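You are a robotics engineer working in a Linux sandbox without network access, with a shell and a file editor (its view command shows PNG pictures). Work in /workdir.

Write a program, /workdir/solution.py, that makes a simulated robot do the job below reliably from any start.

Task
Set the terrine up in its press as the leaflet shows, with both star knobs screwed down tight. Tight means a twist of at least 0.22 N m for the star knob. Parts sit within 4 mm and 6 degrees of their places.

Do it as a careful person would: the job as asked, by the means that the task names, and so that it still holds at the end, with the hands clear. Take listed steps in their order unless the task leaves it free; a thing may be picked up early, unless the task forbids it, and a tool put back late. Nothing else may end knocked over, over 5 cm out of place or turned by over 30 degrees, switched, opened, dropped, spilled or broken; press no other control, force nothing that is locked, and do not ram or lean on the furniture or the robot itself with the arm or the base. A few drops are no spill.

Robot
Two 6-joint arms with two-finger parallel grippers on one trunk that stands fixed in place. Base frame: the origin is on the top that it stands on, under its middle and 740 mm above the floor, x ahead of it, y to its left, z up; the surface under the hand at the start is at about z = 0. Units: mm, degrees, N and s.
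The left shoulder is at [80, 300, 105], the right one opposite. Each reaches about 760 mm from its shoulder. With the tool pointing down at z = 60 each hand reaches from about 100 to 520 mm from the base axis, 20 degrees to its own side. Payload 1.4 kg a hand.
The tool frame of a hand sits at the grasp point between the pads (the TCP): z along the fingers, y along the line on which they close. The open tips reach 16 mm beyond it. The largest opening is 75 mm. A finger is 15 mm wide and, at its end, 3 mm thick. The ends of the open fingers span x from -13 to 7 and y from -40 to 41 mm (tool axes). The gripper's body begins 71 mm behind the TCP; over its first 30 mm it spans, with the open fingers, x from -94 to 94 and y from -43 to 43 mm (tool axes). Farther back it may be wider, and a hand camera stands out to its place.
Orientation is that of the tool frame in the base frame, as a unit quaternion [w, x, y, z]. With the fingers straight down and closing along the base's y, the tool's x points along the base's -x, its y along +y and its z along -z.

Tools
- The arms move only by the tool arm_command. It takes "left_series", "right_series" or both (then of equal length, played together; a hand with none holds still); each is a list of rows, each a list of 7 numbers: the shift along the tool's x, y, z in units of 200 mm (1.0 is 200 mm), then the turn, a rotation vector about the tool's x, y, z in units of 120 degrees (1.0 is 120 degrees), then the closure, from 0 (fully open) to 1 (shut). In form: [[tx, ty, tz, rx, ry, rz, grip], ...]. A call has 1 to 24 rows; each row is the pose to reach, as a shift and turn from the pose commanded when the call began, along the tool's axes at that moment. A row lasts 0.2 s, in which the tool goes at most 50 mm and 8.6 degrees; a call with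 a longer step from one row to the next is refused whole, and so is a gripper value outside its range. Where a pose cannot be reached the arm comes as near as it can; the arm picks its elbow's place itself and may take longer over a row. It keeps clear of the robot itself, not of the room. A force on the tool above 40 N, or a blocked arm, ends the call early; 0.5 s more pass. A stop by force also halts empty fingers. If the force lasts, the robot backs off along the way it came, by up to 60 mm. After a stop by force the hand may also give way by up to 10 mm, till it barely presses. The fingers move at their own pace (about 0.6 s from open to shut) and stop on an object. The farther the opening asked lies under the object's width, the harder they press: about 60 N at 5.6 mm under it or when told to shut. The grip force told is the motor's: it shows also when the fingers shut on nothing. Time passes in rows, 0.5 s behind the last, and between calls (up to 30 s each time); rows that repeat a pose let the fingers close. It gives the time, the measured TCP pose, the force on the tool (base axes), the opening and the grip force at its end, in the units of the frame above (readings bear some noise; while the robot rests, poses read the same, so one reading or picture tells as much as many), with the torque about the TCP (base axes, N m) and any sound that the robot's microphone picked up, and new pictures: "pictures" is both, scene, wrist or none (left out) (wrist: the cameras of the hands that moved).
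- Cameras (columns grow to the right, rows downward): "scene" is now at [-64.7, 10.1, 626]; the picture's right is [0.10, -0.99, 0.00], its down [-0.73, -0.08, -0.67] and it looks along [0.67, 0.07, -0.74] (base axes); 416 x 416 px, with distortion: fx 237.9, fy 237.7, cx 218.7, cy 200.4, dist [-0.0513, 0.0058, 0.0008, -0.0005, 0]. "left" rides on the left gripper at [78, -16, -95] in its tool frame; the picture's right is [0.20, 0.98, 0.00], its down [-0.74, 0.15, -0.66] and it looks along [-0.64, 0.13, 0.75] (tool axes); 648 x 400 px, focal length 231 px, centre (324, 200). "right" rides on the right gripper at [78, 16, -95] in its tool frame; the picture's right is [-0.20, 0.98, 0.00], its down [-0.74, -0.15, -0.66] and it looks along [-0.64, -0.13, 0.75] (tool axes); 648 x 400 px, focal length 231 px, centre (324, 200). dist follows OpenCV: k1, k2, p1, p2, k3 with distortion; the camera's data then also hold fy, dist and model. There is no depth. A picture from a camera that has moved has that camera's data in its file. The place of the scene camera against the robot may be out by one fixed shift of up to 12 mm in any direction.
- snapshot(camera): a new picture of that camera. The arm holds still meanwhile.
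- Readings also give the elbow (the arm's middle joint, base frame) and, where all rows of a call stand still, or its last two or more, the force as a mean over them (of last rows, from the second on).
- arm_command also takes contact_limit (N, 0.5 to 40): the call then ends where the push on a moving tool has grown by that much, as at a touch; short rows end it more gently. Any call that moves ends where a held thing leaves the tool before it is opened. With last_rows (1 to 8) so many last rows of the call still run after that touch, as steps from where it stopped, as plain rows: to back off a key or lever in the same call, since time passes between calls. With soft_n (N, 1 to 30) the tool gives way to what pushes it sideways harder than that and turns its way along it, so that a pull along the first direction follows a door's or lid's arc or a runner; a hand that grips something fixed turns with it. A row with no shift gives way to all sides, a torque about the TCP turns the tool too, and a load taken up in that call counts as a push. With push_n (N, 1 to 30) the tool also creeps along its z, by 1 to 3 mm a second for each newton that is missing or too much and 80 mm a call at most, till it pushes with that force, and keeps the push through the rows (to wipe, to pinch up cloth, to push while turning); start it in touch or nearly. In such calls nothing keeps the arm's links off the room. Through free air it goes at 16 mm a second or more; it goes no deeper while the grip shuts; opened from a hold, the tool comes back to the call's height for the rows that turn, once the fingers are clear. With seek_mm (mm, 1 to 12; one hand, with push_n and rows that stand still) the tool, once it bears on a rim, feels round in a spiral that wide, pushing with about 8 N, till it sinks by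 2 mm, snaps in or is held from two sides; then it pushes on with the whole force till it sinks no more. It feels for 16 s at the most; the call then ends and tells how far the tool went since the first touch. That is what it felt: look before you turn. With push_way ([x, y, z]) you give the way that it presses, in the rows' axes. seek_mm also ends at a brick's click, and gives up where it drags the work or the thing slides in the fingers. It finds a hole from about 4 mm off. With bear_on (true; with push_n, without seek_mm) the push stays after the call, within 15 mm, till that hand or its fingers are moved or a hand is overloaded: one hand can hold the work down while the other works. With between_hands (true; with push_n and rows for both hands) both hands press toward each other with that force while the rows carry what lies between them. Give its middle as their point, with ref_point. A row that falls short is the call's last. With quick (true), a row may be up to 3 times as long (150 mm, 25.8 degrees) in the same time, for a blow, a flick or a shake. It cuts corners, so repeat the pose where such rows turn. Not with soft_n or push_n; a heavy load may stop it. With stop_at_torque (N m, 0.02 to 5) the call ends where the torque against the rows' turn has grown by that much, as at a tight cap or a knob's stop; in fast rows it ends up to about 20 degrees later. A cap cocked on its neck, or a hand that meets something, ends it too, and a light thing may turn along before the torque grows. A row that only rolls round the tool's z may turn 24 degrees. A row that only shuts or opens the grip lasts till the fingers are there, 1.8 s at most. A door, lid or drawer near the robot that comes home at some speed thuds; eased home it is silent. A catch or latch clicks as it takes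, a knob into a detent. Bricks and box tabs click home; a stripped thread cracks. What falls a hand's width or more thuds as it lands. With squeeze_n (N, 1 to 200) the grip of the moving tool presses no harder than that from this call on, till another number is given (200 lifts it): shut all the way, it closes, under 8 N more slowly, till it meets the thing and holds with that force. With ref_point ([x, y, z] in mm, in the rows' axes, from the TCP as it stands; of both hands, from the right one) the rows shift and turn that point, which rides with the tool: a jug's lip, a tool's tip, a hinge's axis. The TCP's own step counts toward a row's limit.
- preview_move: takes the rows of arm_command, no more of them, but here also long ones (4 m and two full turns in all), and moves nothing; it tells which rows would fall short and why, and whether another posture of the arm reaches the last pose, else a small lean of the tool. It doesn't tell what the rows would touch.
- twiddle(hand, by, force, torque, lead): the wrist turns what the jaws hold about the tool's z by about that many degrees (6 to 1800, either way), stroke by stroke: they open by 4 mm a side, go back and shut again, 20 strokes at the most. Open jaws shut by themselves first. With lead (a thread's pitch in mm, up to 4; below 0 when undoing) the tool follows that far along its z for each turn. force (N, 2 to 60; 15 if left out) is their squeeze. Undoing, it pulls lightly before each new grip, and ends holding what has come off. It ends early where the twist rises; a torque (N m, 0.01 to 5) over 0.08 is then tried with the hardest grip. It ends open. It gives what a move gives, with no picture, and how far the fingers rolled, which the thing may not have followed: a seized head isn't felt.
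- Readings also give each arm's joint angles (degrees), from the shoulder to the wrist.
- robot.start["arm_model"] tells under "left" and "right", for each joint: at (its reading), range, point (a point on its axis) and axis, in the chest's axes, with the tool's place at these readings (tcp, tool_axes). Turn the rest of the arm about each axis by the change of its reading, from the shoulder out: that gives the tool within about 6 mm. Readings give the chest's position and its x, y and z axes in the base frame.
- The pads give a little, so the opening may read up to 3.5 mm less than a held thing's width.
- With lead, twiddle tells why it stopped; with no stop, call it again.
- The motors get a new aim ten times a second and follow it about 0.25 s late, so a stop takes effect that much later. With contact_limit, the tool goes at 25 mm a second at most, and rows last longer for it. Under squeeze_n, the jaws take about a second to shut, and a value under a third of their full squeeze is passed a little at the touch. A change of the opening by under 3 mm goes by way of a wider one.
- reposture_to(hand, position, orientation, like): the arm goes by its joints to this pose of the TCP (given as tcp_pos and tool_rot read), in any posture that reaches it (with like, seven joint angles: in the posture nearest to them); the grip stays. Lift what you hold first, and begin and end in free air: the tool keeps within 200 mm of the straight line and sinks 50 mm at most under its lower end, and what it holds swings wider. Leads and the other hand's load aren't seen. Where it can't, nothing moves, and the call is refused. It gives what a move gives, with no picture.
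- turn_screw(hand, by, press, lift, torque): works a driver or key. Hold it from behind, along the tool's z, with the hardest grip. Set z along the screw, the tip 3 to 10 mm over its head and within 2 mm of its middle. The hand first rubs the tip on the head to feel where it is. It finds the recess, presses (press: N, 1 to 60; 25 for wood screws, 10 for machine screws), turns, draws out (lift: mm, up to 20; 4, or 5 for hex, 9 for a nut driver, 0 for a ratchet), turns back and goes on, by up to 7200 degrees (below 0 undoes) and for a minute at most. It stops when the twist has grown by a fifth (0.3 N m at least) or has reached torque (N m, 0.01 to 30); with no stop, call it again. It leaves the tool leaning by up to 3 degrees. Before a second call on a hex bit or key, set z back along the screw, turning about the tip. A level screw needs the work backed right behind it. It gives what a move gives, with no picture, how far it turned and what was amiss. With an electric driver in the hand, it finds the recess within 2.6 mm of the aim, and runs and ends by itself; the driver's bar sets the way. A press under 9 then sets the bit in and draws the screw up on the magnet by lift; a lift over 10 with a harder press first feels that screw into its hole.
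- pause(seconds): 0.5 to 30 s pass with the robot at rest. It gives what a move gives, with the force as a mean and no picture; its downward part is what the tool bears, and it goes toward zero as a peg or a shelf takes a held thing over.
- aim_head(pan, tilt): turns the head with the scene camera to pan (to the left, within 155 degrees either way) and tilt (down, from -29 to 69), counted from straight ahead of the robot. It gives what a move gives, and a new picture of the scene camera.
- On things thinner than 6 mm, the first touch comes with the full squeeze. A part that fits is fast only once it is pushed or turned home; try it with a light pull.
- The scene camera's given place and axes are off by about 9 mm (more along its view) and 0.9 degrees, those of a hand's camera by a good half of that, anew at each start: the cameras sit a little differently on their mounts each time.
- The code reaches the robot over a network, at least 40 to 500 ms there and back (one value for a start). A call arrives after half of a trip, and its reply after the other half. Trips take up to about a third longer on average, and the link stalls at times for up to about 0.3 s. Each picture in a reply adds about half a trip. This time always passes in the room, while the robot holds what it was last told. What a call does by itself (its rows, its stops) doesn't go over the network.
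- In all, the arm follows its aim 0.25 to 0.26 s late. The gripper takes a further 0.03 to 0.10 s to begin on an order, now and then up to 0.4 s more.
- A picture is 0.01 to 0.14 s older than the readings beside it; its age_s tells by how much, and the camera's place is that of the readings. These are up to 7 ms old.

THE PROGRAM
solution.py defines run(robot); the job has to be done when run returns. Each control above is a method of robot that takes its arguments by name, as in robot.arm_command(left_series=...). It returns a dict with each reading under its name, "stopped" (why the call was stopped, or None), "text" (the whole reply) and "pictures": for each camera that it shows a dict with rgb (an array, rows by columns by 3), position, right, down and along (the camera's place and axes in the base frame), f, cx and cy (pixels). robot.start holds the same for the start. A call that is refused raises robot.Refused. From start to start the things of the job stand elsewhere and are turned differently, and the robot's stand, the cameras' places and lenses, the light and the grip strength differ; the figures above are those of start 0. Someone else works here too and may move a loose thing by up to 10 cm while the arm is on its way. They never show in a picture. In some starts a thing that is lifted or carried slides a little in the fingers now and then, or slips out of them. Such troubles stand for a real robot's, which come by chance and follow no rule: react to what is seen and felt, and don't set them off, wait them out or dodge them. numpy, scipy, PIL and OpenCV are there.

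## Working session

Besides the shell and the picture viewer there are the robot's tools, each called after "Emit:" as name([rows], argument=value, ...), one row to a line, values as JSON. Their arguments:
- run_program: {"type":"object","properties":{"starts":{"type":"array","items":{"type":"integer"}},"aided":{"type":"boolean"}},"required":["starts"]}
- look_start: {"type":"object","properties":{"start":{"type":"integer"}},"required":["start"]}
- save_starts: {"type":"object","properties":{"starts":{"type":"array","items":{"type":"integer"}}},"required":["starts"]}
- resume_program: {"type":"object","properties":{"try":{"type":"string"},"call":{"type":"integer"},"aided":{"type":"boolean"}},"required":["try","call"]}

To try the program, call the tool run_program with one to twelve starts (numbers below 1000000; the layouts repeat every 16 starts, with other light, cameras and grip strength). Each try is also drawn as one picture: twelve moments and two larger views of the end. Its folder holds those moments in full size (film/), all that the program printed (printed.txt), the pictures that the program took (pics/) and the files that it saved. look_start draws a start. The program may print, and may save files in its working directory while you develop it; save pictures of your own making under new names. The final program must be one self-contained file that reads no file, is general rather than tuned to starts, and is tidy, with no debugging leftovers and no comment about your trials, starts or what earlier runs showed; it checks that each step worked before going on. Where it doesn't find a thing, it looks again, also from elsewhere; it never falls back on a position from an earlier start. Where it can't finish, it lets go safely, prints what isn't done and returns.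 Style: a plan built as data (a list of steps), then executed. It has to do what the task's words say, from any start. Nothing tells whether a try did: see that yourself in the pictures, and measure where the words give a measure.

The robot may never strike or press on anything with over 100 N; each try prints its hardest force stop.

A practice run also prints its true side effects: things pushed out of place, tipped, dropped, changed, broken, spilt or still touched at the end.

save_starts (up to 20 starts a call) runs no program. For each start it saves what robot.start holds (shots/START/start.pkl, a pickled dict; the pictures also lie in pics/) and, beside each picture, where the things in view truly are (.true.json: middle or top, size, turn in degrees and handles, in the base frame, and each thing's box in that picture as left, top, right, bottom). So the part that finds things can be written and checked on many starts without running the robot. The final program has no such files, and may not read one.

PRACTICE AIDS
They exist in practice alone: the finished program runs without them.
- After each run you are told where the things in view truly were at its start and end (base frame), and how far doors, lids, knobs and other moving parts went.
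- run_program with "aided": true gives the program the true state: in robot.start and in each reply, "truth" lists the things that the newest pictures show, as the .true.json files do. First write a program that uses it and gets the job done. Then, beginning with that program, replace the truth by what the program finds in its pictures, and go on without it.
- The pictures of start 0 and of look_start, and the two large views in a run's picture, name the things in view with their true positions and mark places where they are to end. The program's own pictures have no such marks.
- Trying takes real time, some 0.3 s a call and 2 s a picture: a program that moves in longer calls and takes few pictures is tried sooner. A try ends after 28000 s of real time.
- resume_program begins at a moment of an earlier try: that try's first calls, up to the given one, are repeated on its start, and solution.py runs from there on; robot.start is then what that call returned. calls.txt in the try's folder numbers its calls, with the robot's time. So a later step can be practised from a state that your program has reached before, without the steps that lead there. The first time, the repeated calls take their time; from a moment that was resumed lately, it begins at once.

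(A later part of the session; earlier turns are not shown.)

```bash
cd /workdir; awk -F'[][]' '$2>=88 && $2<=181' runs/015_start17/say.txt | cut -c1-190
```

```text
[89]    obs right press OK s0.96 l235 [ 0.8 -0.5 -0.3 -0.1 -0.1 -0.2] at [ 456.1 -221.1   66.8] err [-2.9 -1.1 -0.2] yaw -0.2 tilt 0
[89]    obs right tray OK s0.53 l407 [ 1.   0.1  0.5  0.  -0.1  0.1] wide s0.54 at [ 455.7 -221.8   21.1] err [-3.3 -2.8  0.1] yaw 0.1 tilt 0
[89]    obs right mould* OK s0.73 l652 [-0.1  0.1 -0.4  0.1 -0.  -0.1] wide s0.75 at [ 456.  -218.7   72.4] err [-3.  -3.7  0.4] yaw -0.7 tilt 1
[90]       mv insert.settle.glide [ 0.3  0.2 20.4  0.  -0.1 -0.2] F [0.4, 0.6, -4.3] w 55.9
[91]    obs right press OK s0.94 l242 [ 0.1  0.2 -0.1  0.  -0.  -0.1] at [ 456.1 -221.1   66.8] err [-2.9 -1.1 -0.2] yaw -0.2 tilt 0
[91]    obs right tray OK s0.53 l423 [ 0.7 -0.   0.4  0.  -0.1  0.1] wide s0.54 at [ 455.7 -221.9   21.2] err [-3.3 -2.9  0.2] yaw 0.2 tilt 0
[91]    obs right mould* OK s0.74 l655 [-0.   0.1 -0.1  0.1  0.  -0. ] wide s0.73 at [ 456.3 -221.    64.9] err [-2.7 -3.  -0.1] yaw -0.2 tilt 1
[92]       mv insert.sinks.glide [-0.3  0.5  7.6  0.1 -0.  -0. ] F [0.5, 1.2, -3.1] w 55.9
[93]       mv insert.sinks.glide [-0.5 -0.   1.1 -0.1  0.1  0. ] F [4.1, 2.0, -2.0] w 55.9
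[94]       mv insert.sinks.glide [ 1.5  0.5 -1.5  0.  -0.4  0. ] F [0.8, 1.9, 4.6] w 55.9
[95]       mv place.release.relax [ 0.9  0.9 -0.5  0.1 -0.5  0.1] F [1.5, -0.2, 1.7] w 55.9
[98]    obs right press OK s0.94 l541 [ 0.2 -1.  -1.3 -0.2 -0.1  0.1] at [ 456.  -221.    66.8] err [-3.  -1.  -0.2] yaw -0.2 tilt 0
[98]    obs right tray OK s0.54 l505 [ 0.1  0.3  0.2  0.  -0.1 -0.1] wide s0.54 at [ 455.8 -222.    21.3] err [-3.2 -3.   0.3] yaw 0.1 tilt 0
[98]    obs right mould OK s0.80 l701 [-0.1  0.9  2.1  1.   0.7 -0. ] wide s0.81 at [ 457.6 -221.9   47.3] err [-2.4 -2.9  2.3] yaw 0.0 tilt 0
[98]    SEAT mould [2.2 2.3 1.3] [ 1.2  1.9 17.3]
[98] CHOOSE plate 28.41 ('right', (-7, 0, 14, 0), array([ -46.6,   -0. , -173.9])) 0.0s
[101]    obs right plate OK s0.71 l909 [ 3.9  4.3  0.3  0.1  0.3 -0.3] wide s0.71 at [ 568.8 -527.8   18. ] err [-2.2 -1.8 -0. ] yaw -0.1 tilt 0
[103]    obs right plate OK s0.71 l916 [-0.9 -0.9  0.7  0.1  0.2  0.2] wide s0.71 at [ 568.5 -527.2   18. ] err [-2.5 -1.2 -0. ] yaw -0.0 tilt 0
[109]    obs right plate* OK s0.64 l776 [-1.6 -0.   1.9  0.2  0.3  0.4] wide s0.64 at [ 570.7 -527.    45.8] err [-1.3  1.   2.8] yaw 0.4 tilt 1
[112]    obs right press OK s0.80 l197 [-0.2  0.4 -0.3  0.  -0.1  0.1] wide s0.82 at [ 456.9 -220.2   66.8] err [-2.1 -0.2 -0.2] yaw -0.0 tilt 0
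[112]    obs right mould OK s0.86 l360 [-2.   0.7 -0.8 -0.  -0.2  0.1] at [ 458.4 -219.8   45.3] err [-1.6 -0.8  0.3] yaw 0.2 tilt 0
[112]    obs right plate* OK s0.59 l777 [ 0.1  0.  -0.1 -0.1 -0.1  0. ] wide s0.59 at [ 459.3 -222.5  105. ] err [-2.7 -0.5 -0. ] yaw -0.1 tilt 1
[113]       mv insert.settle.glide [ 0.8  0.  22.   0.2  0.  -0.4] F [0.5, -0.7, 0.6] w 13.3
[114]    obs right press OK s0.82 l197 [ 0.2  0.   0.3  0.  -0.1 -0. ] wide s0.72 at [ 456.9 -220.3   66.8] err [-2.1 -0.3 -0.2] yaw 0.0 tilt 0
[114]    obs right mould OK s0.88 l342 [-0.4  0.1 -0.2 -0.  -0.  -0. ] at [ 458.4 -219.7   45.2] err [-1.6 -0.7  0.2] yaw 0.2 tilt 0
[114]    obs right plate* OK s0.61 l777 [ 0. -0. -0. -0. -0. -0.] wide s0.61 at [ 458.9 -220.8   99.9] err [-2.1 -0.8 -0.1] yaw -0.1 tilt 1
[115]       mv insert.settle.glide [ 0.4  0.2 18.9 -0.1 -0.  -0. ] F [0.9, -0.2, 0.2] w 13.3
[116]       mv insert.sinks.glide [-0.   0.   6.9 -0.2 -0.2  0.1] F [3.6, 0.6, 0.3] w 13.3
[117]       mv insert.sinks.glide [ 1.1 -0.1  1.4 -0.  -0.  -0. ] F [4.7, 2.2, 1.3] w 13.3
[118]       mv insert.sinks.glide [-0.4  1.1  0.3  0.3 -0.1 -0.1] F [3.1, 0.8, 2.8] w 13.3
[119]       mv place.release.relax [ 0.   0.7  0.4  0.2 -0.3 -0. ] F [-2.0, -1.9, -2.5] w 13.3
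[122]    obs right press OK s0.60 l545 [-0.5  0.2 -0.3  0.1 -0.1  0.2] wide s0.60 at [ 456.8 -220.3   66.8] err [-2.2 -0.3 -0.2] yaw 0.1 tilt 0
[122]    obs right mould OK s0.90 l389 [-0.6 -0.2 -0.1  0.   0.1 -0. ] at [ 458.2 -219.5   45.1] err [-2.8 -0.5  0.1] yaw 0.2 tilt 0
[122]    obs right plate OK s0.68 l587 [ 0.  -0.2 -0.8  0.1 -0.1  0.1] wide s0.68 at [ 459.3 -219.6   77.8] err [-2.7 -0.6 -0.2] yaw 0.3 tilt 0
[122]    SEAT plate [ 2.5 -0.2  0.3] [ 0.2  2.5 59.8]
[122] CHOOSE block 12.57 ('right', (0, 0, 14, 0), array([  11. ,    8.4, -104.6])) 0.1s
[122] CHOOSE block 11.58 ('right', (0, 0, 14, 0), array([ 25.8,  -3.4, 163.1])) 0.0s
[124]    obs right block OK s0.92 l142 [-1.2  3.9  0.   0.   0.  -0.1] at [ 388.7 -558.5   20. ] err [-1.3 -2.5 -0. ] yaw 0.0 tilt 0
[126]    obs right block OK s0.93 l164 [ 0.  -0.2 -0.  -0.   0.   0. ] at [ 388.7 -558.4   20. ] err [-1.3 -2.4 -0. ] yaw 0.0 tilt 0
[131]    obs right block* OK s0.97 l90 [-0.5  0.1  0.6  0.1  0.2 -0. ] at [ 389.1 -557.2   44.7] err [ 0.1 -1.2  1.7] yaw -0.0 tilt 0
[133]    obs right press OK s0.66 l892 [ 0.7 -0.4 -1.4 -0.2  0.1 -0.4] wide s0.66 at [ 457.1 -219.9   66.8] err [-1.9  0.1 -0.2] yaw 0.1 tilt 0
[133]    obs right plate OK s0.64 l371 [-0.2  0.   0.  -0.1  0.1  0.1] wide s0.65 at [ 459.6 -219.2   77.9] err [-2.4 -0.2 -0.1] yaw 0.4 tilt 0
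[133]    obs right block* OK s0.85 l90 [ 0.   0.1  0.1  0.   0.  -0. ] wide s0.85 at [ 441.5 -172.8  111.9] err [-1.5 -0.8 -0.1] yaw -0.5 tilt 0
[134]       mv insert.settle.glide [-0.3 -0.3 12.2 -0.3  0.   0. ] F [-0.3, 0.9, 0.8] w 23.7
[135]    obs right press OK s0.65 l949 [-0.   0.1 -0.  -0.1  0.  -0.1] wide s0.65 at [ 457.3 -219.8   66.8] err [-1.7  0.2 -0.2] yaw 0.1 tilt 0
[135]    obs right plate OK s0.71 l350 [ 0.  -0.   0.2 -0.   0.   0. ] wide s0.71 at [ 459.6 -219.2   78. ] err [-2.4 -0.2  0. ] yaw 0.4 tilt 0
[135]    obs right block* OK s0.81 l90 [ 0.1 -0.1  0.1 -0.2  0.1  0. ] wide s0.80 at [ 441.9 -173.9  102.1] err [-1.1 -0.9  0.1] yaw 0.5 tilt 0
[136]       mv insert.sinks.glide [ 0.   0.5 -0.1  0.  -0.   0.1] F [1.2, 1.0, 4.5] w 23.7
[137]       mv insert.sinks.glide [-0.2  0.4 -0.5 -0.  -0.  -0. ] F [-0.2, 0.1, 3.8] w 23.7
[138]       mv place.release.relax [-0.4  0.5  0.3  0.1 -0.   0.1] F [0.2, -0.2, -0.7] w 23.7
[141]    obs right press OK s0.71 l793 [-1.4  0.4 -0.3 -0.  -0.   0. ] wide s0.72 at [ 457.3 -219.7   66.8] err [-1.7  0.3 -0.2] yaw 0.1 tilt 0
[141]    obs right plate OK s0.70 l342 [ 0.1 -0.1  0.1 -0.   0.   0. ] wide s0.71 at [ 459.7 -219.1   78.1] err [-2.3 -0.1  0.1] yaw 0.5 tilt 0
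[141]    obs right block OK s0.82 l104 [ 0.1 -0.4 -0.3 -0.1  0.3  0. ] wide s0.83 at [ 442.5 -173.8   90.1] err [-1.5 -0.8  0.1] yaw 0.5 tilt 0
[141]    SEAT block [2.  0.2 0.4] [-48.1   2.   70.2]
[141] CHOOSE block 12.84 ('right', (0, 0, 14, 0), array([  11. ,    8.4, -104.6])) 0.1s
[143]    obs right block OK s0.73 l112 [ 2.9 -3.9  0.1 -0.2 -0.1 -0. ] wide s0.73 at [ 201.9 -268.    20. ] err [-3.1 -1.   0. ] yaw -0.0 tilt 0
[145]    obs right block OK s0.74 l137 [-0.8 -0.7  0.1 -0.1 -0.  -0. ] wide s0.74 at [ 201.8 -267.4   20. ] err [-3.2 -0.4  0. ] yaw -0.0 tilt 0
[150]    obs right block* OK s0.97 l71 [ 0.1 -0.   0.4 -0.3 -0.3  0. ] at [ 201.2 -267.5   43.8] err [-3.8 -1.5 -0.2] yaw -1.1 tilt 0
[153]    obs right press OK s0.81 l632 [ 0.9 -0.  -0.2  0.1  0.1  0. ] wide s0.81 at [ 457.7 -219.7   66.8] err [-1.3  0.3 -0.2] yaw 0.2 tilt 0
[153]    obs right plate OK s0.74 l270 [ 0.1 -0.3 -0.4  0.   0.   0.1] wide s0.76 at [ 460.2 -219.    78. ] err [-1.8 -0.   0. ] yaw 0.6 tilt 0
[153]    obs right block* OK s0.74 l73 [-0.1 -0.1  0.  -0.2  0.   0. ] wide s0.82 at [ 473.2 -263.6  109.3] err [-1.8  0.4 -0.7] yaw -0.6 tilt 1
[154]       mv insert.settle.glide [-0.5 -0.8 12.5 -0.3 -0.   0.2] F [0.2, 0.3, 1.6] w 23.5
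[155]    obs right press OK s0.83 l656 [ 1.7 -0.5 -0.1  0.   0.1 -0.2] wide s0.83 at [ 457.7 -219.8   66.8] err [-1.3  0.2 -0.2] yaw 0.2 tilt 0
[155]    obs right plate OK s0.73 l276 [-0.1 -0.2 -0.2 -0.1 -0.1  0.1] wide s0.74 at [ 460.2 -219.1   78. ] err [-1.8 -0.1  0. ] yaw 0.7 tilt 0
[155]    obs right block* OK s0.61 l72 [-0.2  0.1 -0.   0.1  0.2 -0. ] wide s0.85 [  1.2  -7.7   2.7 -11.3  -1.6  -0. ] at [ 476.8 -266.   105. ] err [-0.2 -3.   2. ] yaw -1.0 tilt 0
[156]       mv insert.settle.glide [ 0.1 -0.7 10.4 -0.2  0.1  0.2] F [-3.6, 0.4, -2.4] w 23.5
[157]       mv insert.settle.glide [-0.   0.2 11.6 -0.   0.  -0. ] F [-4.0, -0.4, -1.0] w 23.5
[158]       mv insert.sinks.glide [ 0.2  0.3  6.6  0.5 -0.2 -0. ] F [4.9, 1.2, 5.6] w 23.5
[160]       mv insert.sinks.wiggle [ 0.7  0.7  6.   0.4 -0.4  0. ] F [-2.7, -1.3, 0.1] w 23.5
[161]       mv place.insert.glide [-0.2 -0.2 10.9 -0.1  0.   0.1] F [-2.9, -1.0, -2.3] w 23.5
[161]    ASIDE [-1.3 -0.3  0.   0.   0.   0. ]
[162]       mv insert.settle.glide [-0.6 -0.6 13.8 -0.1 -0.  -0. ] F [-1.6, -0.4, -1.5] w 23.5
[163]    obs right press OK s0.87 l661 [-0.4 -0.1 -1.2 -0.1 -0.4  0.2] at [ 457.6 -219.8   66.8] err [-1.4  0.2 -0.2] yaw 0.2 tilt 0
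[163]    obs right plate OK s0.77 l280 [ 0.6 -0.3  1.1 -0.1  0.1  0.1] wide s0.80 at [ 460.2 -218.8   78.2] err [-1.8 -0.8  0.2] yaw 0.7 tilt 0
[163]    obs right block* OK s0.48 l87 [ 0.1 -1.6 -0.6 -3.3 -0.1 -0.2] wide s0.78 [ 1.9 -7.   4.  -5.7 -1.7 -0.1] at [ 477.6 -269.9  107.4] err [ 0.6 -8.9  5.4] yaw -0.8 tilt 12
[164]       mv insert.settle.glide [-2.2 -0.2 11.6 -0.1 -0.   0.3] F [-5.5, 0.0, -2.9] w 23.5
[165]       mv insert.settle.glide [-1.4  0.3 11.7  0.   0.   0.2] F [0.0, 0.8, 0.0] w 23.5
[166]       mv insert.sinks.glide [-1.3  0.7 11.   1.  -0.2  0.2] F [3.4, 1.1, 5.7] w 23.5
[168]       mv insert.sinks.wiggle [-1.7  1.5 10.4  0.8 -0.4  0.1] F [-4.0, -1.2, 0.6] w 23.5
[169]       mv place.insert.glide [-1.7  1.4 11.7  0.5 -0.4  0.2] F [-1.7, -0.1, 0.0] w 23.5
[169]    ASIDE [-0.3 -2.2  0.   0.   0.   0. ]
[170]       mv insert.settle.glide [-0.8 -2.  12.8 -0.   0.   0.1] F [-2.9, 0.0, -1.0] w 23.5
[171]    obs right press OK s0.80 l665 [ 1.5 -1.  -1.4 -0.2  0.1 -0.1] wide s0.80 at [ 457.5 -219.9   66.8] err [-1.5  0.1 -0.2] yaw 0.2 tilt 0
[171]    obs right plate OK s0.74 l331 [ 0.6 -0.3  0.7 -0.1 -0.  -0. ] wide s0.76 at [ 460.2 -218.7   78.3] err [-1.8 -0.7  0.3] yaw 0.7 tilt 0
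[171]    obs right block* OK s0.47 l95 [0.1 0.  0.5 0.7 0.  0. ] wide s0.73 [  2.4 -11.8   6.8  -6.9  -1.2  -0.1] at [ 477.3 -271.9  110.2] err [  4.3 -17.9  11.2] yaw -1.2 tilt 17
[172]       mv insert.settle.glide [ 7.  -2.1 16.9  0.5 -1.8 -0. ] F [-3.9, -1.0, 1.2] w 23.5
[173]       mv insert.settle.glide [ 4.6 -1.  16.5  0.6 -1.3 -0. ] F [0.7, -1.9, 4.6] w 23.5
[174]       mv insert.settle.glide [ 4.  -1.1 15.8  0.7 -0.6 -0.4] F [1.1, -2.3, 6.5] w 23.5
[175]       mv insert.settle.glide [ 3.4 -0.7 15.4  0.8 -0.6 -0.3] F [4.5, -3.4, 12.1] w 23.5
[176]       mv insert.settle.glide [ 2.5 -0.8 15.1  0.8 -0.6  0.1] F [1.6, -3.1, 8.9] w 23.5
[177]       mv insert.sinks.glide [ 4.5  0.9 15.5  2.1 -1.2 -0.5] F [2.8, -1.8, 9.0] w 23.5
[179]       mv insert.sinks.wiggle [ 5.3  2.3 15.7  2.  -1.5  0.1] F [-3.1, -1.9, 4.0] w 23.5
[180]       mv place.insert.glide [ 6.   2.4 16.1  2.3 -1.7  0.1] F [2.0, -0.9, 4.8] w 23.5
[180]    ASIDE [-0.3 -2.2  0.   0.   0.   0. ]
[181]       mv insert.settle.glide [ 4.6  0.6 16.4  0.8 -1.1 -0.1] F [-3.0, -1.8, -0.6] w 23.5
```

```bash
cd /workdir/dev; OLD=1 python3 ov.py 015_start17 block 150 153 155 163; RAW=1 O=b python3 ov.py 015_start17 block 150 153 155 163
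```

```text
(no output)
```

View /workdir/v/a.png

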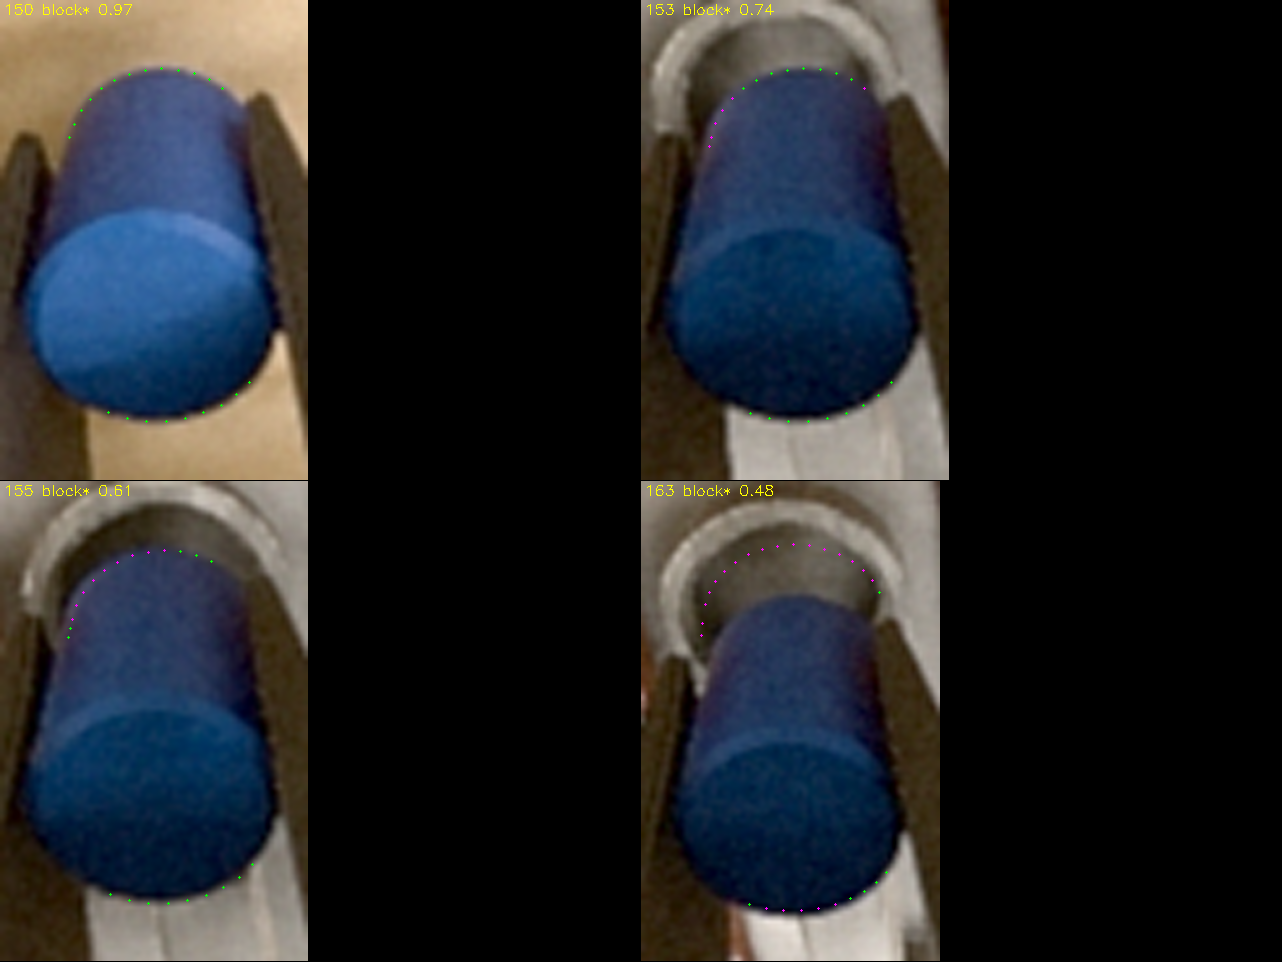

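```bash
cd /workdir; for r in runs/015_*; do grep -E "wide s[0-9.]+ \[|FAIL" $r/say.txt | sed "s#^#${r: -2} #" | sed -E 's/ +/ /g' | cut -c1-200 | head -14; done
```

```text
16 [162] obs right bar* OK s0.55 l407 [-0.5 -0.1 -1. -0.1 0.7 0. ] wide s0.69 [ 0.1 -0.8 -1.1 -0.5 -1.7 -0.9] at [381.7 17. 152.1] err [-0.3 1. 1.1] yaw -0.3 tilt 1
16 [334] obs left knob FAIL s0.02 l268 [ 0.1 1. 1.6 0.2 -0.1 0. ] wide s0.15 [-35.2 12.7 1.5 0.2 -0. 3.9] at [ 291.7 -202.1 11.9] err [-52.3 -17.1 -0.1] yaw 0.7 tilt 0
17 [155] obs right block* OK s0.61 l72 [-0.2 0.1 -0. 0.1 0.2 -0. ] wide s0.85 [ 1.2 -7.7 2.7 -11.3 -1.6 -0. ] at [ 476.8 -266. 105. ] err [-0.2 -3. 2. ] yaw -1.0 tilt 0
17 [163] obs right block* OK s0.48 l87 [ 0.1 -1.6 -0.6 -3.3 -0.1 -0.2] wide s0.78 [ 1.9 -7. 4. -5.7 -1.7 -0.1] at [ 477.6 -269.9 107.4] err [ 0.6 -8.9 5.4] yaw -0.8 tilt 12
17 [171] obs right block* OK s0.47 l95 [0.1 0. 0.5 0.7 0. 0. ] wide s0.73 [ 2.4 -11.8 6.8 -6.9 -1.2 -0.1] at [ 477.3 -271.9 110.2] err [ 4.3 -17.9 11.2] yaw -1.2 tilt 17
17 [183] obs right block* OK s0.56 l118 [-0.5 -1.6 0.4 -0.7 0.8 -0.2] wide s0.69 [-1.1 -2.8 1.6 0.7 2.6 -1. ] at [ 478.8 -272.6 107.9] err [ 4.8 -22.6 9.9] yaw -2.8 tilt 24
17 [195] obs right block* OK s0.39 l125 [-0.1 -1. 0.5 -0.2 0.3 -0.1] wide s0.67 [-2.3 -1. 0.8 1.8 4.2 -1.6] at [ 479.7 -272. 109.3] err [ 3.7 -24. 11.3] yaw -4.2 tilt 22
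17 [207] obs right block* FAIL s0.36 l125 [ 0.1 -0.4 0.5 -0.4 0.2 0. ] wide s0.48 [-2.8 -0.4 0.7 2. 4.7 -1.8] at [ 481.5 -270.1 110.4] err [ 3.5 -24.1 12.4] yaw -4.7 tilt 20
17 [219] obs right block* FAIL s0.35 l124 [-0. -0.1 0.4 -0.1 0.2 0. ] wide s0.37 at [ 481.8 -269.9 110.5] err [ 2.8 -23.9 12.5] yaw -4.8 tilt 20
17 [231] obs right block* FAIL s0.33 l120 [-0.1 -0.1 0.3 -0.4 0.2 0. ] wide s0.38 at [ 481.9 -269.7 110.6] err [ 3.9 -23.7 12.6] yaw -4.7 tilt 20
17 [242] obs right block* FAIL s0.40 l120 [-0. -0.1 0.4 0. 0.1 -0. ] wide s0.42 at [ 482.6 -269.2 134.2] err [ 4.6 -23.2 13.2] yaw -4.7 tilt 20
17 [244] obs right block* FAIL s0.31 l130 [ 0.2 -2.2 1.3 -0.4 0.2 -0.3] wide s0.38 at [ 482.6 -268.9 158. ] err [ 3.6 -22.9 13. ] yaw -4.7 tilt 20
17 [246] obs right block* FAIL s0.26 l120 [-0. -0.1 0.4 -0.2 0.2 0. ] wide s0.45 [-4.7 14.2 -2.6 16.2 4.9 1. ] at [ 482.3 -269.4 182.3] err [ 4.3 -23.4 12.3] yaw -4.6 tilt 20
17 [248] obs right block* FAIL s0.30 l120 [0. 0.2 0.4 0.3 0.2 0.2] wide s0.30 at [ 481.5 -269.8 206.6] err [ 4.5 -23.8 13.6] yaw -4.6 tilt 21
17 [250] obs right block* FAIL s0.38 l129 [ 0.3 -1.5 1. -0.6 -0.1 -0.1] wide s0.38 at [ 480.2 -269.9 229.8] err [ 3.2 -23.9 13.8] yaw -5.5 tilt 22
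17 [252] obs right block* FAIL s0.35 l123 [-0.3 -0. 0.3 0.1 0.5 -0.1] wide s0.40 at [ 478.8 -269.7 252.7] err [ 2.8 -24.7 12.7] yaw -5.6 tilt 25
20 [81] obs right mould FAIL s0.01 l746 [ 0. -0.2 0.1 0. 0.1 0. ] wide s0.34 [ 6. 21.8 0.7 0.7 -0.1 -1.8] at [181.2 1.5 30. ] err [43.2 49.5 0. ] yaw -0.0 tilt 0
20 [99] obs right tray FAIL s0.19 l210 [-1.7 0.2 0.4 0. 0.2 -0.1] wide s0.41 [-2.9 -3. 0.2 0. 0.1 1.2] at [394.4 -67. 21.3] err [0.4 0. 0.3] yaw 0.1 tilt 0
20 [128] obs right plate* OK s0.45 l879 [-0.7 0.4 -2.8 0.7 2.4 -0.4] wide s0.69 [ 0.4 0.4 -9.2 0.9 -2.9 -0.3] at [396.6 -68.1 98.4] err [ 0.6 -1.1 0.4] yaw 0.4 tilt 4
21 [29] obs left press OK s0.74 l732 [ -5.6 -11.6 3.8 -1.1 0.8 0.4] wide s0.86 [ -9.9 -11.6 2.8 -0.3 0.2 0.2] at [300.7 -27.7 66.9] err [ 3.7 6.3 -0.1] yaw -0.6 tilt 0
21 [42] obs left tray* OK s0.51 l1307 [-0.4 1.1 3.6 1.7 -0.3 -0.3] wide s0.76 [-6.8 -0. 5.4 -0.1 -0.2 -0.1] at [475.6 334.4 34.4] err [-2.4 -3.6 0.4] yaw 0.1 tilt 1
21 [159] obs left tray* OK s0.57 l1283 [-1. 0.8 3.5 1.4 -0.1 -0.3] wide s0.83 [-7.4 -0.7 5.9 -0.9 0.1 -0.2] at [305.7 207. 33.5] err [-3.3 3. -0.5] yaw 0.3 tilt 1
21 [378] obs left tray OK s0.69 l1072 [ 2.2 -0.4 0.2 -0. -0. -0.3] wide s0.83 [-5.3 0.2 1.2 0.5 0.3 -0.4] at [361.7 185.9 10. ] err [-2.3 15.9 0. ] yaw 0.6 tilt 0
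21 [387] obs left tray* OK s0.53 l1336 [ 1.4 -1.6 4. -1.1 -0.8 0.4] wide s0.76 [ 7.9 -0.8 4.8 -0.8 -0.5 0.1] at [365.3 190.6 31.8] err [-0.7 17.6 0.8] yaw 0.9 tilt 1
21 [501] obs left tray* OK s0.52 l1399 [ 3.1 -1.1 2.6 -1.3 -1. -0. ] wide s0.69 [ 8.2 0.2 4.3 0.2 -0.9 -0.1] at [308.1 167.2 33.7] err [-1.9 3.2 0.7] yaw 0.1 tilt 1
21 [621] obs left tray* OK s0.53 l1297 [ 1.4 -1. 3.5 -1.6 0.3 -0.1] wide s0.78 [ 7.3 0.4 5.5 0.5 0.2 -0. ] at [336. 171. 32.1] err [-3. 7. -0.9] yaw 1.0 tilt 1
21 [726] obs left tray OK s0.62 l1159 [ 1.5 0.7 -0.6 -0.1 -0.1 -0.2] wide s0.79 [ 7.4 0.7 -0.7 -0.1 0.1 -0.2] at [330.4 202.9 10. ] err [-4.6 5.9 -0. ] yaw 0.3 tilt 0
21 [735] obs left tray* OK s0.53 l1326 [-3.4 1.1 3.7 1.5 -0.5 -0.2] wide s0.75 [-9.9 0.2 5.1 0.1 -0.4 -0.2] at [338.6 202.4 31.5] err [-3.4 5.4 -0.5] yaw 0.4 tilt 1
21 [831] obs left tray* OK s0.54 l1319 [-0.1 1.5 4.1 1.2 0.4 0.2] wide s0.77 [-8.1 1. 4.6 1.1 0.2 -0.1] at [337. 189.1 25.5] err [-3. 17.1 -0.5] yaw 0.8 tilt 0
22 [55] obs left mould* OK s0.24 l393 [ 0.8 -0. 0. 0.2 -0.5 0.2] wide s0.86 [ 5.2 0.2 -3.9 0.6 -8.4 0.5] at [407.1 134.1 91.2] err [-2.9 -1.9 -0.8] yaw -1.1 tilt 15
22 [73] obs left mould FAIL s0.09 l513 [-1.4 1. 0.6 -0.1 0.1 0. ] wide s0.19 [-12.5 -1.6 1.4 -0.2 0.2 -8.3] at [482.4 24.7 30. ] err [ 3.4 -6.3 -58. ] yaw -0.8 tilt 10
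22 [75] obs left mould FAIL s0.11 l622 [-0.1 -3.4 -0. -0.1 0. -2.4] wide s0.27 [-21.1 -2.3 -0.2 0.2 0. -2.4] at [482.4 24.7 30. ] err [ -5.6 -8.3 -50. ] yaw 3.2 tilt 7
23 [30] obs left tray* OK s0.21 l1173 [ 0.3 0.9 -0.8 -0.2 0.7 0.1] wide s0.61 [ 0.1 0.4 -6.6 0.3 0.3 -0.1] at [454.2 22.5 36.5] err [-1.8 4.5 -0.5] yaw 0.4 tilt 0
23 [96] obs right plate* FAIL s0.38 l1081 [ 0. -0. 0.1 0.5 -0. 0. ] wide s0.38 at [454.2 20.5 105.3] err [-3.8 1.5 0.3] yaw -0.7 tilt 1
23 [99] obs right plate* FAIL s0.40 l1082 [ 0. 0.2 0.1 0.9 -0.1 -0. ] wide s0.40 at [453.1 20.6 97.6] err [-3.9 1.6 0.6] yaw -0.6 tilt 1
23 [169] obs left press FAIL s0.41 l122 [-0.3 -2.1 0.6 -0.3 0.1 0.1] wide s0.41 at [455.8 20.9 66.9] err [-2.2 -0.1 -0.1] yaw -0.1 tilt 0
23 [171] obs left press FAIL s0.42 l127 [-0.6 -2. 0.8 -0.3 0.2 0. ] wide s0.42 at [455.8 20.9 66.9] err [-2.2 -0.1 -0.1] yaw -0.1 tilt 0
27 [63] obs left mould* OK s0.48 l636 [ 1.8 0.1 0.3 0. -2.6 0.2] wide s0.77 [ 0.3 0. -7.1 0.1 -0.3 0.3] at [324.5 -59.6 66.5] err [ 0.5 -0.6 1.5] yaw 0.6 tilt 1
29 [116] obs right plate* OK s0.54 l992 [ 1.4 0.7 0.9 0.8 -0.7 -0.2] wide s0.78 [-0.7 -0.5 -4.4 -0.6 0.1 -0. ] at [ 382.4 -184.3 94.2] err [-1.6 -2.3 1.2] yaw -0.6 tilt 0
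31 [84] obs right tray FAIL s0.30 l274 [ 2.3 -0. 0.5 -0. -0.3 -0.1] wide s0.45 [-0.1 -7.8 0. -0. 0. -0.5] at [ 388.7 -158.3 20.9] err [-0.3 -2.3 -0.1] yaw -0.6 tilt 0
31 [106] obs right plate* OK s0.36 l1158 [-0.1 1.7 -4.3 0.6 0.2 0.1] wide s0.59 [-0.2 0.7 -6.8 0.5 0.3 -0. ] at [ 389.1 -157.7 98.3] err [ 0.1 -0.7 -0.7] yaw -0.6 tilt 1
```

```bash
cd /workdir; awk -F'[][]' '$2>=44 && $2<=76' runs/015_start22/say.txt | sed -E 's/ +/ /g' | cut -c1-200; ls runs/015_start22 runs/015_start22/film
```

```text
[45] obs left mould OK s0.84 l533 [-0.1 0.4 1.3 -0. 0.1 -0. ] wide s0.84 at [576.9 431.1 30. ] err [-0.1 0.1 0. ] yaw 0.0 tilt 0
[52] obs left mould* OK s0.84 l405 [-1.1 0.1 0.7 -0.4 0.1 -0.6] wide s0.85 at [575.2 431.5 50. ] err [1.2 0.5 2. ] yaw -0.8 tilt 1
[55] obs left press OK s0.71 l289 [ 0. -0.2 -0.9 0. 0. -0.4] wide s0.71 at [352.2 146.3 66.8] err [ 0.2 -1.7 -0.2] yaw -0.1 tilt 0
[55] obs left tray OK s0.85 l457 [ 0.9 -3.3 1.1 -0.2 -0.3 -0.3] at [348.1 147.8 21.9] err [-1.9 0.8 0.9] yaw -0.1 tilt 0
[55] obs left mould* OK s0.24 l393 [ 0.8 -0. 0. 0.2 -0.5 0.2] wide s0.86 [ 5.2 0.2 -3.9 0.6 -8.4 0.5] at [407.1 134.1 91.2] err [-2.9 -1.9 -0.8] yaw -1.1 tilt 15
[56] mv insert.settle.glide [-9.1 64.1 40. 12.1 0.3 3.1] F [7.8, -0.8, -0.5] w 55.9
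[57] mv insert.settle.glide [-7.3 62.7 39.6 12.3 0.2 1.7] F [17.1, -3.0, 2.6] w 55.9
[58] obs left press OK s0.53 l700 [ 2.5 -5.9 -2.4 -1. 0.1 -0.2] wide s0.53 at [352. 146.1 66.8] err [ 0. -1.9 -0.2] yaw -0.2 tilt 0
[58] obs left tray OK s0.78 l361 [ 1.7 1.4 1.4 0. -0.1 -0.4] wide s0.82 at [348.5 146.9 22.3] err [-1.5 -0.1 1.3] yaw -0.6 tilt 0
[58] obs left mould* OK s0.86 l354 [ 0. -0. -0. 0.1 -0. 0. ] at [410.2 139.4 86.7] err [-1.8 -2.6 1.7] yaw -1.2 tilt 14
[59] mv insert.settle.glide [-11.1 67.8 41.9 13.4 0.4 2.4] F [10.0, 0.3, 1.2] w 55.9
[60] mv insert.settle.glide [-9. 64.7 40.5 12.7 0.3 2.5] F [16.1, 1.2, 5.3] w 55.9
[61] REPLY: stopped in row 8 (left hand): the arm was blocked; the commanded pose is now the measured one ['stops so far: 1', 'stopped in row 8 (left hand): the arm was blocked; the commanded pose is 
[61] mv insert.settle.glide [-13.4 77.6 37.8 15.2 1.3 3.5] F [0.6, 0.5, -1.3] w 55.9
[61] PRINT place mould: the left arm stopped: stopped in row 8 (left hand): the arm was blocked; the commanded pose is now the measured one
[62] REPLY: None ['stops so far: 1']
[62] mv attempt.recover.glide [-12.2 61.8 62.2 11.7 1.1 2.7] F [-1.8, 0.4, -6.8] w 55.9
[63] obs left mould* OK s0.86 l362 [-0.2 0.1 0.2 0.1 0.4 0.1] at [406.7 141.5 106.9] err [ 1.7 -2.5 1.9] yaw -0.6 tilt 12
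[64] REPLY: None ['stops so far: 1']
[65] obs left mould* OK s0.86 l366 [ 0.3 0.2 0.3 0.2 0.1 -0.2] at [467. 38.9 96. ] err [-0. -5.1 0. ] yaw -0.7 tilt 2
[66] REPLY: None ['stops so far: 1']
[67] REPLY: None ['stops so far: 1']
[67] mv recover.set_down.glide [-5.5 0.8 58. -3.1 4.6 -1.9] F [1.3, 5.5, 14.4] w 55.9
[68] REPLY: None ['stops so far: 1']
[69] REPLY: None ['stops so far: 1']
[69] mv recover.set_down.glide [-5.9 -0.1 55.6 -3.7 4.9 -2.4] F [-1.7, 6.2, 19.4] w 55.9
[70] REPLY: None ['stops so far: 1']
[70] mv set_down.release.relax [-5.7 -1. 59.1 -4.1 5.3 -2.6] F [3.8, -1.2, 2.1] w 55.9
[71] REPLY: None ['stops so far: 1']
[72] REPLY: None ['stops so far: 1']
[73] obs left mould FAIL s0.09 l513 [-1.4 1. 0.6 -0.1 0.1 0. ] wide s0.19 [-12.5 -1.6 1.4 -0.2 0.2 -8.3] at [482.4 24.7 30. ] err [ 3.4 -6.3 -58. ] yaw -0.8 tilt 10
[73] CHOOSE mould 31.52 ('left', (-24, 0, 28, 0), array([ -28.2, -0. , -177.8])) 0.1s
[74] REPLY: None ['stops so far: 1']
[75] obs left mould FAIL s0.11 l622 [-0.1 -3.4 -0. -0.1 0. -2.4] wide s0.27 [-21.1 -2.3 -0.2 0.2 0. -2.4] at [482.4 24.7 30. ] err [ -5.6 -8.3 -50. ] yaw 3.2 tilt 7
[75] PRINT place mould: the mould is not where it was thought to be
[76] REPLY: None ['left hand out of reach, approached as far as the arm can: row 6 (row 6: joint 4 at its end (1 is at the shoulder); short by 11.0 mm and 2.0 degrees)', 'stops so far: 1']
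[76] PRINT place mould: the left arm stopped: out of reach
runs/015_start22:
calls.txt
film
film.png
log.pkl
pics
printed.txt
say.txt
solution.py

runs/015_start22/film:
00_0s.png
01_15s.png
02_19s.png
03_38s.png
04_56s.png
05_74s.png
06_86s.png
07_108s.png
08_134s.png
09_166s.png
10_179s.png
11_183s.png
```

```bash
cd /workdir; for s in 16 19 24; do grep -n "tighten" runs/015_start$s/say.txt | grep -v "approach" | sed -E 's/ +/ /g' | awk '{print}' > /tmp/t$s.txt; wc -l /tmp/t$s.txt; done; cut -c1-150 /tmp/t19.txt | awk 'NR<=8 || (NR>=54 && NR<=80)'
```

```text
135 /tmp/t16.txt
131 /tmp/t19.txt
134 /tmp/t24.txt
197:[240] mv fasten.tighten.swing [489.9 -28.9 152.4] yaw 74.5 F [-3.8, -4.0, -1.5] T [0.03, 0.06, 0.06] w 41.4 9.3
198:[241] mv fasten.tighten.swing [492.1 -33.7 151.6] yaw 146.4 F [-5.6, -2.2, -2.6] T [-0.02, -0.04, -0.05] w 56.4 0.1
199:[242] mv fasten.tighten.swing [490.8 -29. 150.6] yaw 74.1 F [-5.4, -6.8, 0.2] T [0.16, -0.11, 0.09] w 41.6 7.9
200:[243] mv fasten.tighten.swing [492.1 -33.8 151.2] yaw 146.6 F [-5.0, -1.7, -1.3] T [-0.01, -0.01, -0.05] w 55.7 0.0
201:[244] mv fasten.tighten.swing [490.2 -28.8 150.9] yaw 74.4 F [-4.0, -4.6, 0.3] T [0.07, -0.03, 0.09] w 41.4 11.8
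202:[245] mv fasten.tighten.swing [492.3 -34.2 151.6] yaw 146.2 F [-5.3, -1.3, -2.4] T [-0.03, -0.05, -0.05] w 56.4 0.1
203:[246] mv fasten.tighten.swing [490.1 -28.9 150.8] yaw 74.5 F [-0.8, -1.4, 0.5] T [0.0, 0.02, 0.1] w 41.2 13.3
204:[247] mv fasten.tighten.swing [492. -34. 151.3] yaw 146.5 F [-5.6, -1.6, -2.6] T [-0.04, -0.06, -0.05] w 56.1 0.0
250:[293] mv fasten.tighten.swing [494. -33. 143.4] yaw 146.4 F [-5.1, -1.7, -2.7] T [0.02, -0.07, -0.07] w 55.7 0.1
251:[294] mv fasten.tighten.swing [492. -29.2 143.9] yaw 73.9 F [-4.5, -6.4, -0.7] T [0.27, -0.08, 0.1] w 39.8 12.1
252:[295] mv fasten.tighten.swing [493.2 -33.9 143.9] yaw 146.3 F [-3.8, -1.5, -2.0] T [-0.01, -0.06, 0.0] w 55.7 0.0
253:[296] mv fasten.tighten.swing [488.6 -28.7 144. ] yaw 75.8 F [-0.8, -2.1, 0.1] T [-0.07, 0.24, 0.32] w 40.7 12.8
254:[297] mv fasten.tighten.swing [490.6 -31.2 144.1] yaw 110.6 F [3.5, 3.1, 1.2] T [-0.04, 0.03, 0.01] w 55.9 0.1
255:[298] mv fasten.tighten.grip [490.9 -33. 143.8] yaw 110.5 F [2.3, 3.4, 0.6] T [-0.45, -0.05, -0.17] w 40.5 56.8
256:[299] mv fasten.tighten.swing [490.2 -31.4 143.7] yaw 110.4 F [-3.0, -3.7, 0.3] T [0.16, -0.1, 0.32] w 40.5 56.8
257:[300] mv fasten.tighten.swing [490.1 -31.3 144.1] yaw 110.0 F [2.0, -0.1, -0.4] T [-0.11, 0.02, 0.47] w 40.5 57.1
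258:[301] mv fasten.tighten.relax [490.4 -31.7 143.4] yaw 110.2 F [1.3, 1.4, 0.3] T [-0.27, -0.05, 0.03] w 40.5 56.8
259:[302] mv fasten.tighten.grip [490.3 -31.6 143.4] yaw 110.2 F [0.5, -0.2, 0.6] T [-0.01, 0.01, 0.0] w 56.4 0.0
260:[303] mv fasten.tighten.glide [475.8 -35.7 181.2] yaw 110.0 F [-0.8, -1.4, -1.9] T [0.03, -0.02, 0.02] w 56.4 0.1
283:[337] mv fasten.tighten.swing [482.4 209.6 150.7] yaw 38.3 F [-4.3, -0.4, 0.3] T [0.14, -0.12, 0.1] w 41.4 11.4
284:[338] mv fasten.tighten.swing [479.3 206.7 152.2] yaw 109.8 F [-2.2, 1.6, -0.6] T [-0.01, 0.04, -0.04] w 56.6 0.1
285:[339] mv fasten.tighten.swing [482.2 209.9 151.4] yaw 38.2 F [-5.2, -0.6, 0.1] T [0.12, -0.11, 0.1] w 41.6 5.6
286:[340] mv fasten.tighten.swing [479.6 207.1 151.5] yaw 110.0 F [-2.9, 1.1, -1.8] T [-0.01, 0.01, -0.05] w 55.7 0.0
287:[341] mv fasten.tighten.swing [482.5 209.3 150.6] yaw 38.2 F [-6.6, 0.2, -0.3] T [0.18, -0.25, 0.04] w 41.4 11.8
288:[342] mv fasten.tighten.swing [479.1 206.7 151.5] yaw 109.6 F [-6.5, 2.9, -3.2] T [-0.05, 0.0, -0.07] w 56.4 0.0
289:[343] mv fasten.tighten.swing [482.2 209.7 150.8] yaw 38.5 F [-3.9, -0.6, 0.1] T [0.06, -0.08, 0.09] w 41.6 6.7
290:[344] mv fasten.tighten.swing [478.7 206.5 150.6] yaw 109.7 F [-3.9, 1.7, -2.8] T [-0.02, -0.03, -0.04] w 55.7 0.1
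291:[345] mv fasten.tighten.swing [482.3 210. 150.6] yaw 38.2 F [-2.2, -1.3, 0.5] T [0.11, -0.11, 0.06] w 41.4 12.1
292:[346] mv fasten.tighten.swing [479.3 207. 151.3] yaw 110.0 F [-2.2, 1.0, -1.0] T [-0.03, -0.03, -0.06] w 56.4 0.0
293:[347] mv fasten.tighten.swing [482.7 209.1 151.5] yaw 38.0 F [-6.2, -0.3, 0.8] T [0.13, -0.17, 0.1] w 41.6 6.6
294:[348] mv fasten.tighten.swing [478.8 207. 150.8] yaw 109.6 F [-2.2, 1.6, -2.6] T [-0.01, -0.01, -0.04] w 55.7 0.1
295:[349] mv fasten.tighten.swing [482.1 210. 150.6] yaw 38.2 F [-1.6, -1.4, 0.6] T [0.19, -0.23, 0.09] w 41.4 12.0
296:[350] mv fasten.tighten.swing [478.5 206.6 150.2] yaw 109.8 F [-4.7, 1.7, -2.5] T [-0.02, 0.01, -0.08] w 56.6 0.1
297:[351] mv fasten.tighten.swing [482.1 210.3 149.7] yaw 38.3 F [-1.4, -0.1, -0.7] T [0.07, -0.1, 0.04] w 41.4 11.9
298:[352] mv fasten.tighten.swing [478.7 207.2 150. ] yaw 109.9 F [-3.1, 0.6, -0.9] T [-0.01, 0.03, -0.04] w 56.6 0.1
```

```bash
cd /workdir; for s in 16 19 20 24 26 27 29 31; do echo == $s; grep -B7 "tighten.relax" runs/015_start$s/say.txt | sed -E 's/ +/ /g; s/mv fasten.tighten.//; s/\[[0-9. -]+\] yaw/yaw/; s/F \[[^]]*\] //; s/T \[[^,]*,[^,]*,/T/' | cut -c1-60 | paste - - - - ; done; sed -n 1,30p runs/015_start19/printed.txt | cut -c1-300
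```

```text
== 16
[321] swing yaw 59.9 T -0.02] w 55.8 0.1	[322] swing yaw -9.4 T 0.41] w 40.2 14.1	[323] swing yaw 24.0 T -0.03] w 56.4 0.2	[324] grip yaw 24.2 T 0.05] w 40.5 59.9
[325] swing yaw 24.2 T 0.26] w 40.5 60.2	[326] swing yaw 23.9 T 0.42] w 40.5 60.0	[327] swing yaw 23.4 T 0.64] w 40.5 60.5	[328] relax yaw 23.5 T 0.12] w 40.5 59.7
--	[437] swing yaw 16.2 T 0.14] w 39.9 9.5	[438] swing yaw 87.0 T -0.1] w 55.8 0.0	[439] swing yaw 16.3 T 0.3] w 41.4 13.1
[440] swing yaw 51.1 T -0.06] w 56.4 0.0	[441] grip yaw 51.2 T -0.08] w 40.8 59.8	[442] swing yaw 51.0 T 0.31] w 40.8 59.9	[443] swing yaw 50.4 T 0.71] w 40.8 59.8
[444] relax yaw 50.5 T -0.04] w 40.8 59.7			
== 19
[294] swing yaw 73.9 T 0.1] w 39.8 12.1	[295] swing yaw 146.3 T 0.0] w 55.7 0.0	[296] swing yaw 75.8 T 0.32] w 40.7 12.8	[297] swing yaw 110.6 T 0.01] w 55.9 0.1
[298] grip yaw 110.5 T -0.17] w 40.5 56.8	[299] swing yaw 110.4 T 0.32] w 40.5 56.8	[300] swing yaw 110.0 T 0.47] w 40.5 57.1	[301] relax yaw 110.2 T 0.03] w 40.5 56.8
--	[394] swing yaw 109.6 T -0.06] w 55.7 0.1	[395] swing yaw 40.3 T 0.32] w 41.4 12.6	[396] swing yaw 74.0 T -0.03] w 56.1 0.1
[397] grip yaw 74.1 T 0.04] w 40.7 56.3	[398] swing yaw 74.0 T 0.26] w 40.7 57.2	[399] swing yaw 73.4 T 0.45] w 40.7 56.7	[400] swing yaw 72.3 T 0.49] w 40.7 56.9
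[401] relax yaw 72.5 T 0.06] w 40.7 56.6			
== 20
[304] swing yaw 88.5 T -0.02] w 55.8 0.0	[305] swing yaw 19.1 T 0.45] w 41.2 13.0	[306] swing yaw 52.0 T -0.04] w 56.1 0.0	[307] grip yaw 52.3 T -0.05] w 40.6 54.8
[308] swing yaw 52.2 T 0.19] w 40.6 55.2	[309] swing yaw 52.0 T 0.36] w 40.6 54.5	[310] swing yaw 50.8 T 0.48] w 40.6 55.0	[311] relax yaw 50.8 T 0.03] w 40.6 55.0
--	[408] swing yaw 134.6 T -0.01] w 56.4 0.1	[409] swing yaw 65.0 T 0.35] w 40.9 12.2	[410] swing yaw 98.5 T -0.09] w 55.9 0.0
[411] grip yaw 98.9 T -0.06] w 40.6 55.2	[412] swing yaw 98.6 T 0.2] w 40.6 54.4	[413] swing yaw 98.1 T 0.4] w 40.6 54.6	[414] swing yaw 97.1 T 0.61] w 40.6 54.3
[415] relax yaw 97.2 T 0.05] w 40.6 54.8			
== 24
[281] swing yaw 90.0 T -0.04] w 56.6 0.1	[282] swing yaw 19.5 T 0.27] w 41.2 11.8	[283] swing yaw 54.3 T -0.06] w 56.3 0.1	[284] grip yaw 54.0 T -0.14] w 40.9 59.1
[285] swing yaw 54.1 T 0.2] w 40.9 59.2	[286] swing yaw 53.4 T 0.4] w 40.9 58.7	[287] swing yaw 51.9 T 0.5] w 40.9 59.1	[288] relax yaw 52.0 T 0.07] w 40.9 58.9
--	[389] swing yaw 109.0 T -0.07] w 56.0 0.0	[390] swing yaw 39.5 T 0.35] w 40.0 9.3	[391] swing yaw 73.0 T -0.06] w 56.0 0.1
[392] grip yaw 73.3 T 0.09] w 40.0 59.0	[393] swing yaw 73.3 T 0.28] w 40.0 58.4	[394] swing yaw 72.9 T 0.46] w 40.0 58.8	[395] swing yaw 72.1 T 0.58] w 40.0 59.0
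[396] relax yaw 72.0 T -0.06] w 40.0 59.7			
== 26
[301] swing yaw 108.4 T -0.04] w 56.1 0.0	[302] grip yaw 108.4 T -0.04] w 40.9 50.1	[303] swing yaw 108.3 T 0.23] w 40.9 49.8	[304] swing yaw 107.7 T 0.37] w 40.9 49.5
[305] swing yaw 106.5 T 0.44] w 40.9 49.3	[306] swing yaw 105.3 T 0.46] w 40.9 50.1	[307] swing yaw 104.0 T 0.53] w 40.9 50.0	[308] relax yaw 104.0 T 0.07] w 40.9 49.4
--	[405] swing yaw 162.0 T -0.07] w 55.8 0.1	[406] swing yaw 92.6 T 0.36] w 40.6 11.3	[407] swing yaw 126.2 T -0.06] w 55.8 0.1
[408] grip yaw 126.6 T 0.07] w 40.6 49.9	[409] swing yaw 126.3 T 0.29] w 40.6 49.8	[410] swing yaw 125.8 T 0.44] w 40.6 49.9	[411] swing yaw 124.9 T 0.48] w 40.6 50.3
[412] relax yaw 125.0 T 0.01] w 40.6 49.5			
== 27
[260] swing yaw 170.5 T -0.06] w 55.9 0.2	[261] swing yaw 100.3 T 0.33] w 40.7 13.6	[262] swing yaw 134.5 T -0.03] w 55.7 0.2	[263] grip yaw 134.6 T -0.03] w 40.3 57.9
[264] swing yaw 134.6 T 0.23] w 40.3 58.2	[265] swing yaw 134.0 T 0.34] w 40.3 58.1	[266] swing yaw 133.3 T 0.52] w 40.3 58.1	[267] relax yaw 133.3 T 0.08] w 40.3 58.2
--	[355] swing yaw 72.7 T 0.07] w 39.7 12.5	[356] swing yaw 144.7 T -0.03] w 55.7 0.0	[357] swing yaw 74.4 T 0.25] w 41.2 12.2
[358] swing yaw 108.8 T -0.04] w 56.2 0.1	[359] grip yaw 109.1 T 0.05] w 40.5 57.7	[360] swing yaw 108.9 T 0.36] w 40.5 57.8	[361] swing yaw 108.3 T 0.47] w 40.5 57.8
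[362] relax yaw 108.5 T 0.08] w 40.5 57.7			
== 29
== 31
[278] swing yaw 91.0 T 0.29] w 41.4 12.1	[279] swing yaw 125.5 T -0.08] w 56.4 0.0	[280] grip yaw 125.6 T 0.02] w 40.8 54.2	[281] swing yaw 125.4 T 0.24] w 40.8 54.2
[282] swing yaw 124.6 T 0.38] w 40.8 53.6	[283] swing yaw 123.5 T 0.46] w 40.8 54.0	[284] swing yaw 122.2 T 0.57] w 40.8 54.6	[285] relax yaw 122.4 T 0.04] w 40.8 54.0
--	[377] swing yaw 125.8 T -0.05] w 55.8 0.1	[378] swing yaw 55.8 T 0.32] w 41.1 12.8	[379] swing yaw 89.9 T -0.05] w 56.1 0.0
[380] grip yaw 89.7 T -0.05] w 40.8 53.9	[381] swing yaw 89.7 T 0.22] w 40.8 53.8	[382] swing yaw 89.1 T 0.36] w 40.8 53.9	[383] swing yaw 88.2 T 0.47] w 40.8 53.7
[384] relax yaw 88.4 T 0.05] w 40.8 53.7			
[405] real 1673 cpu 19
```

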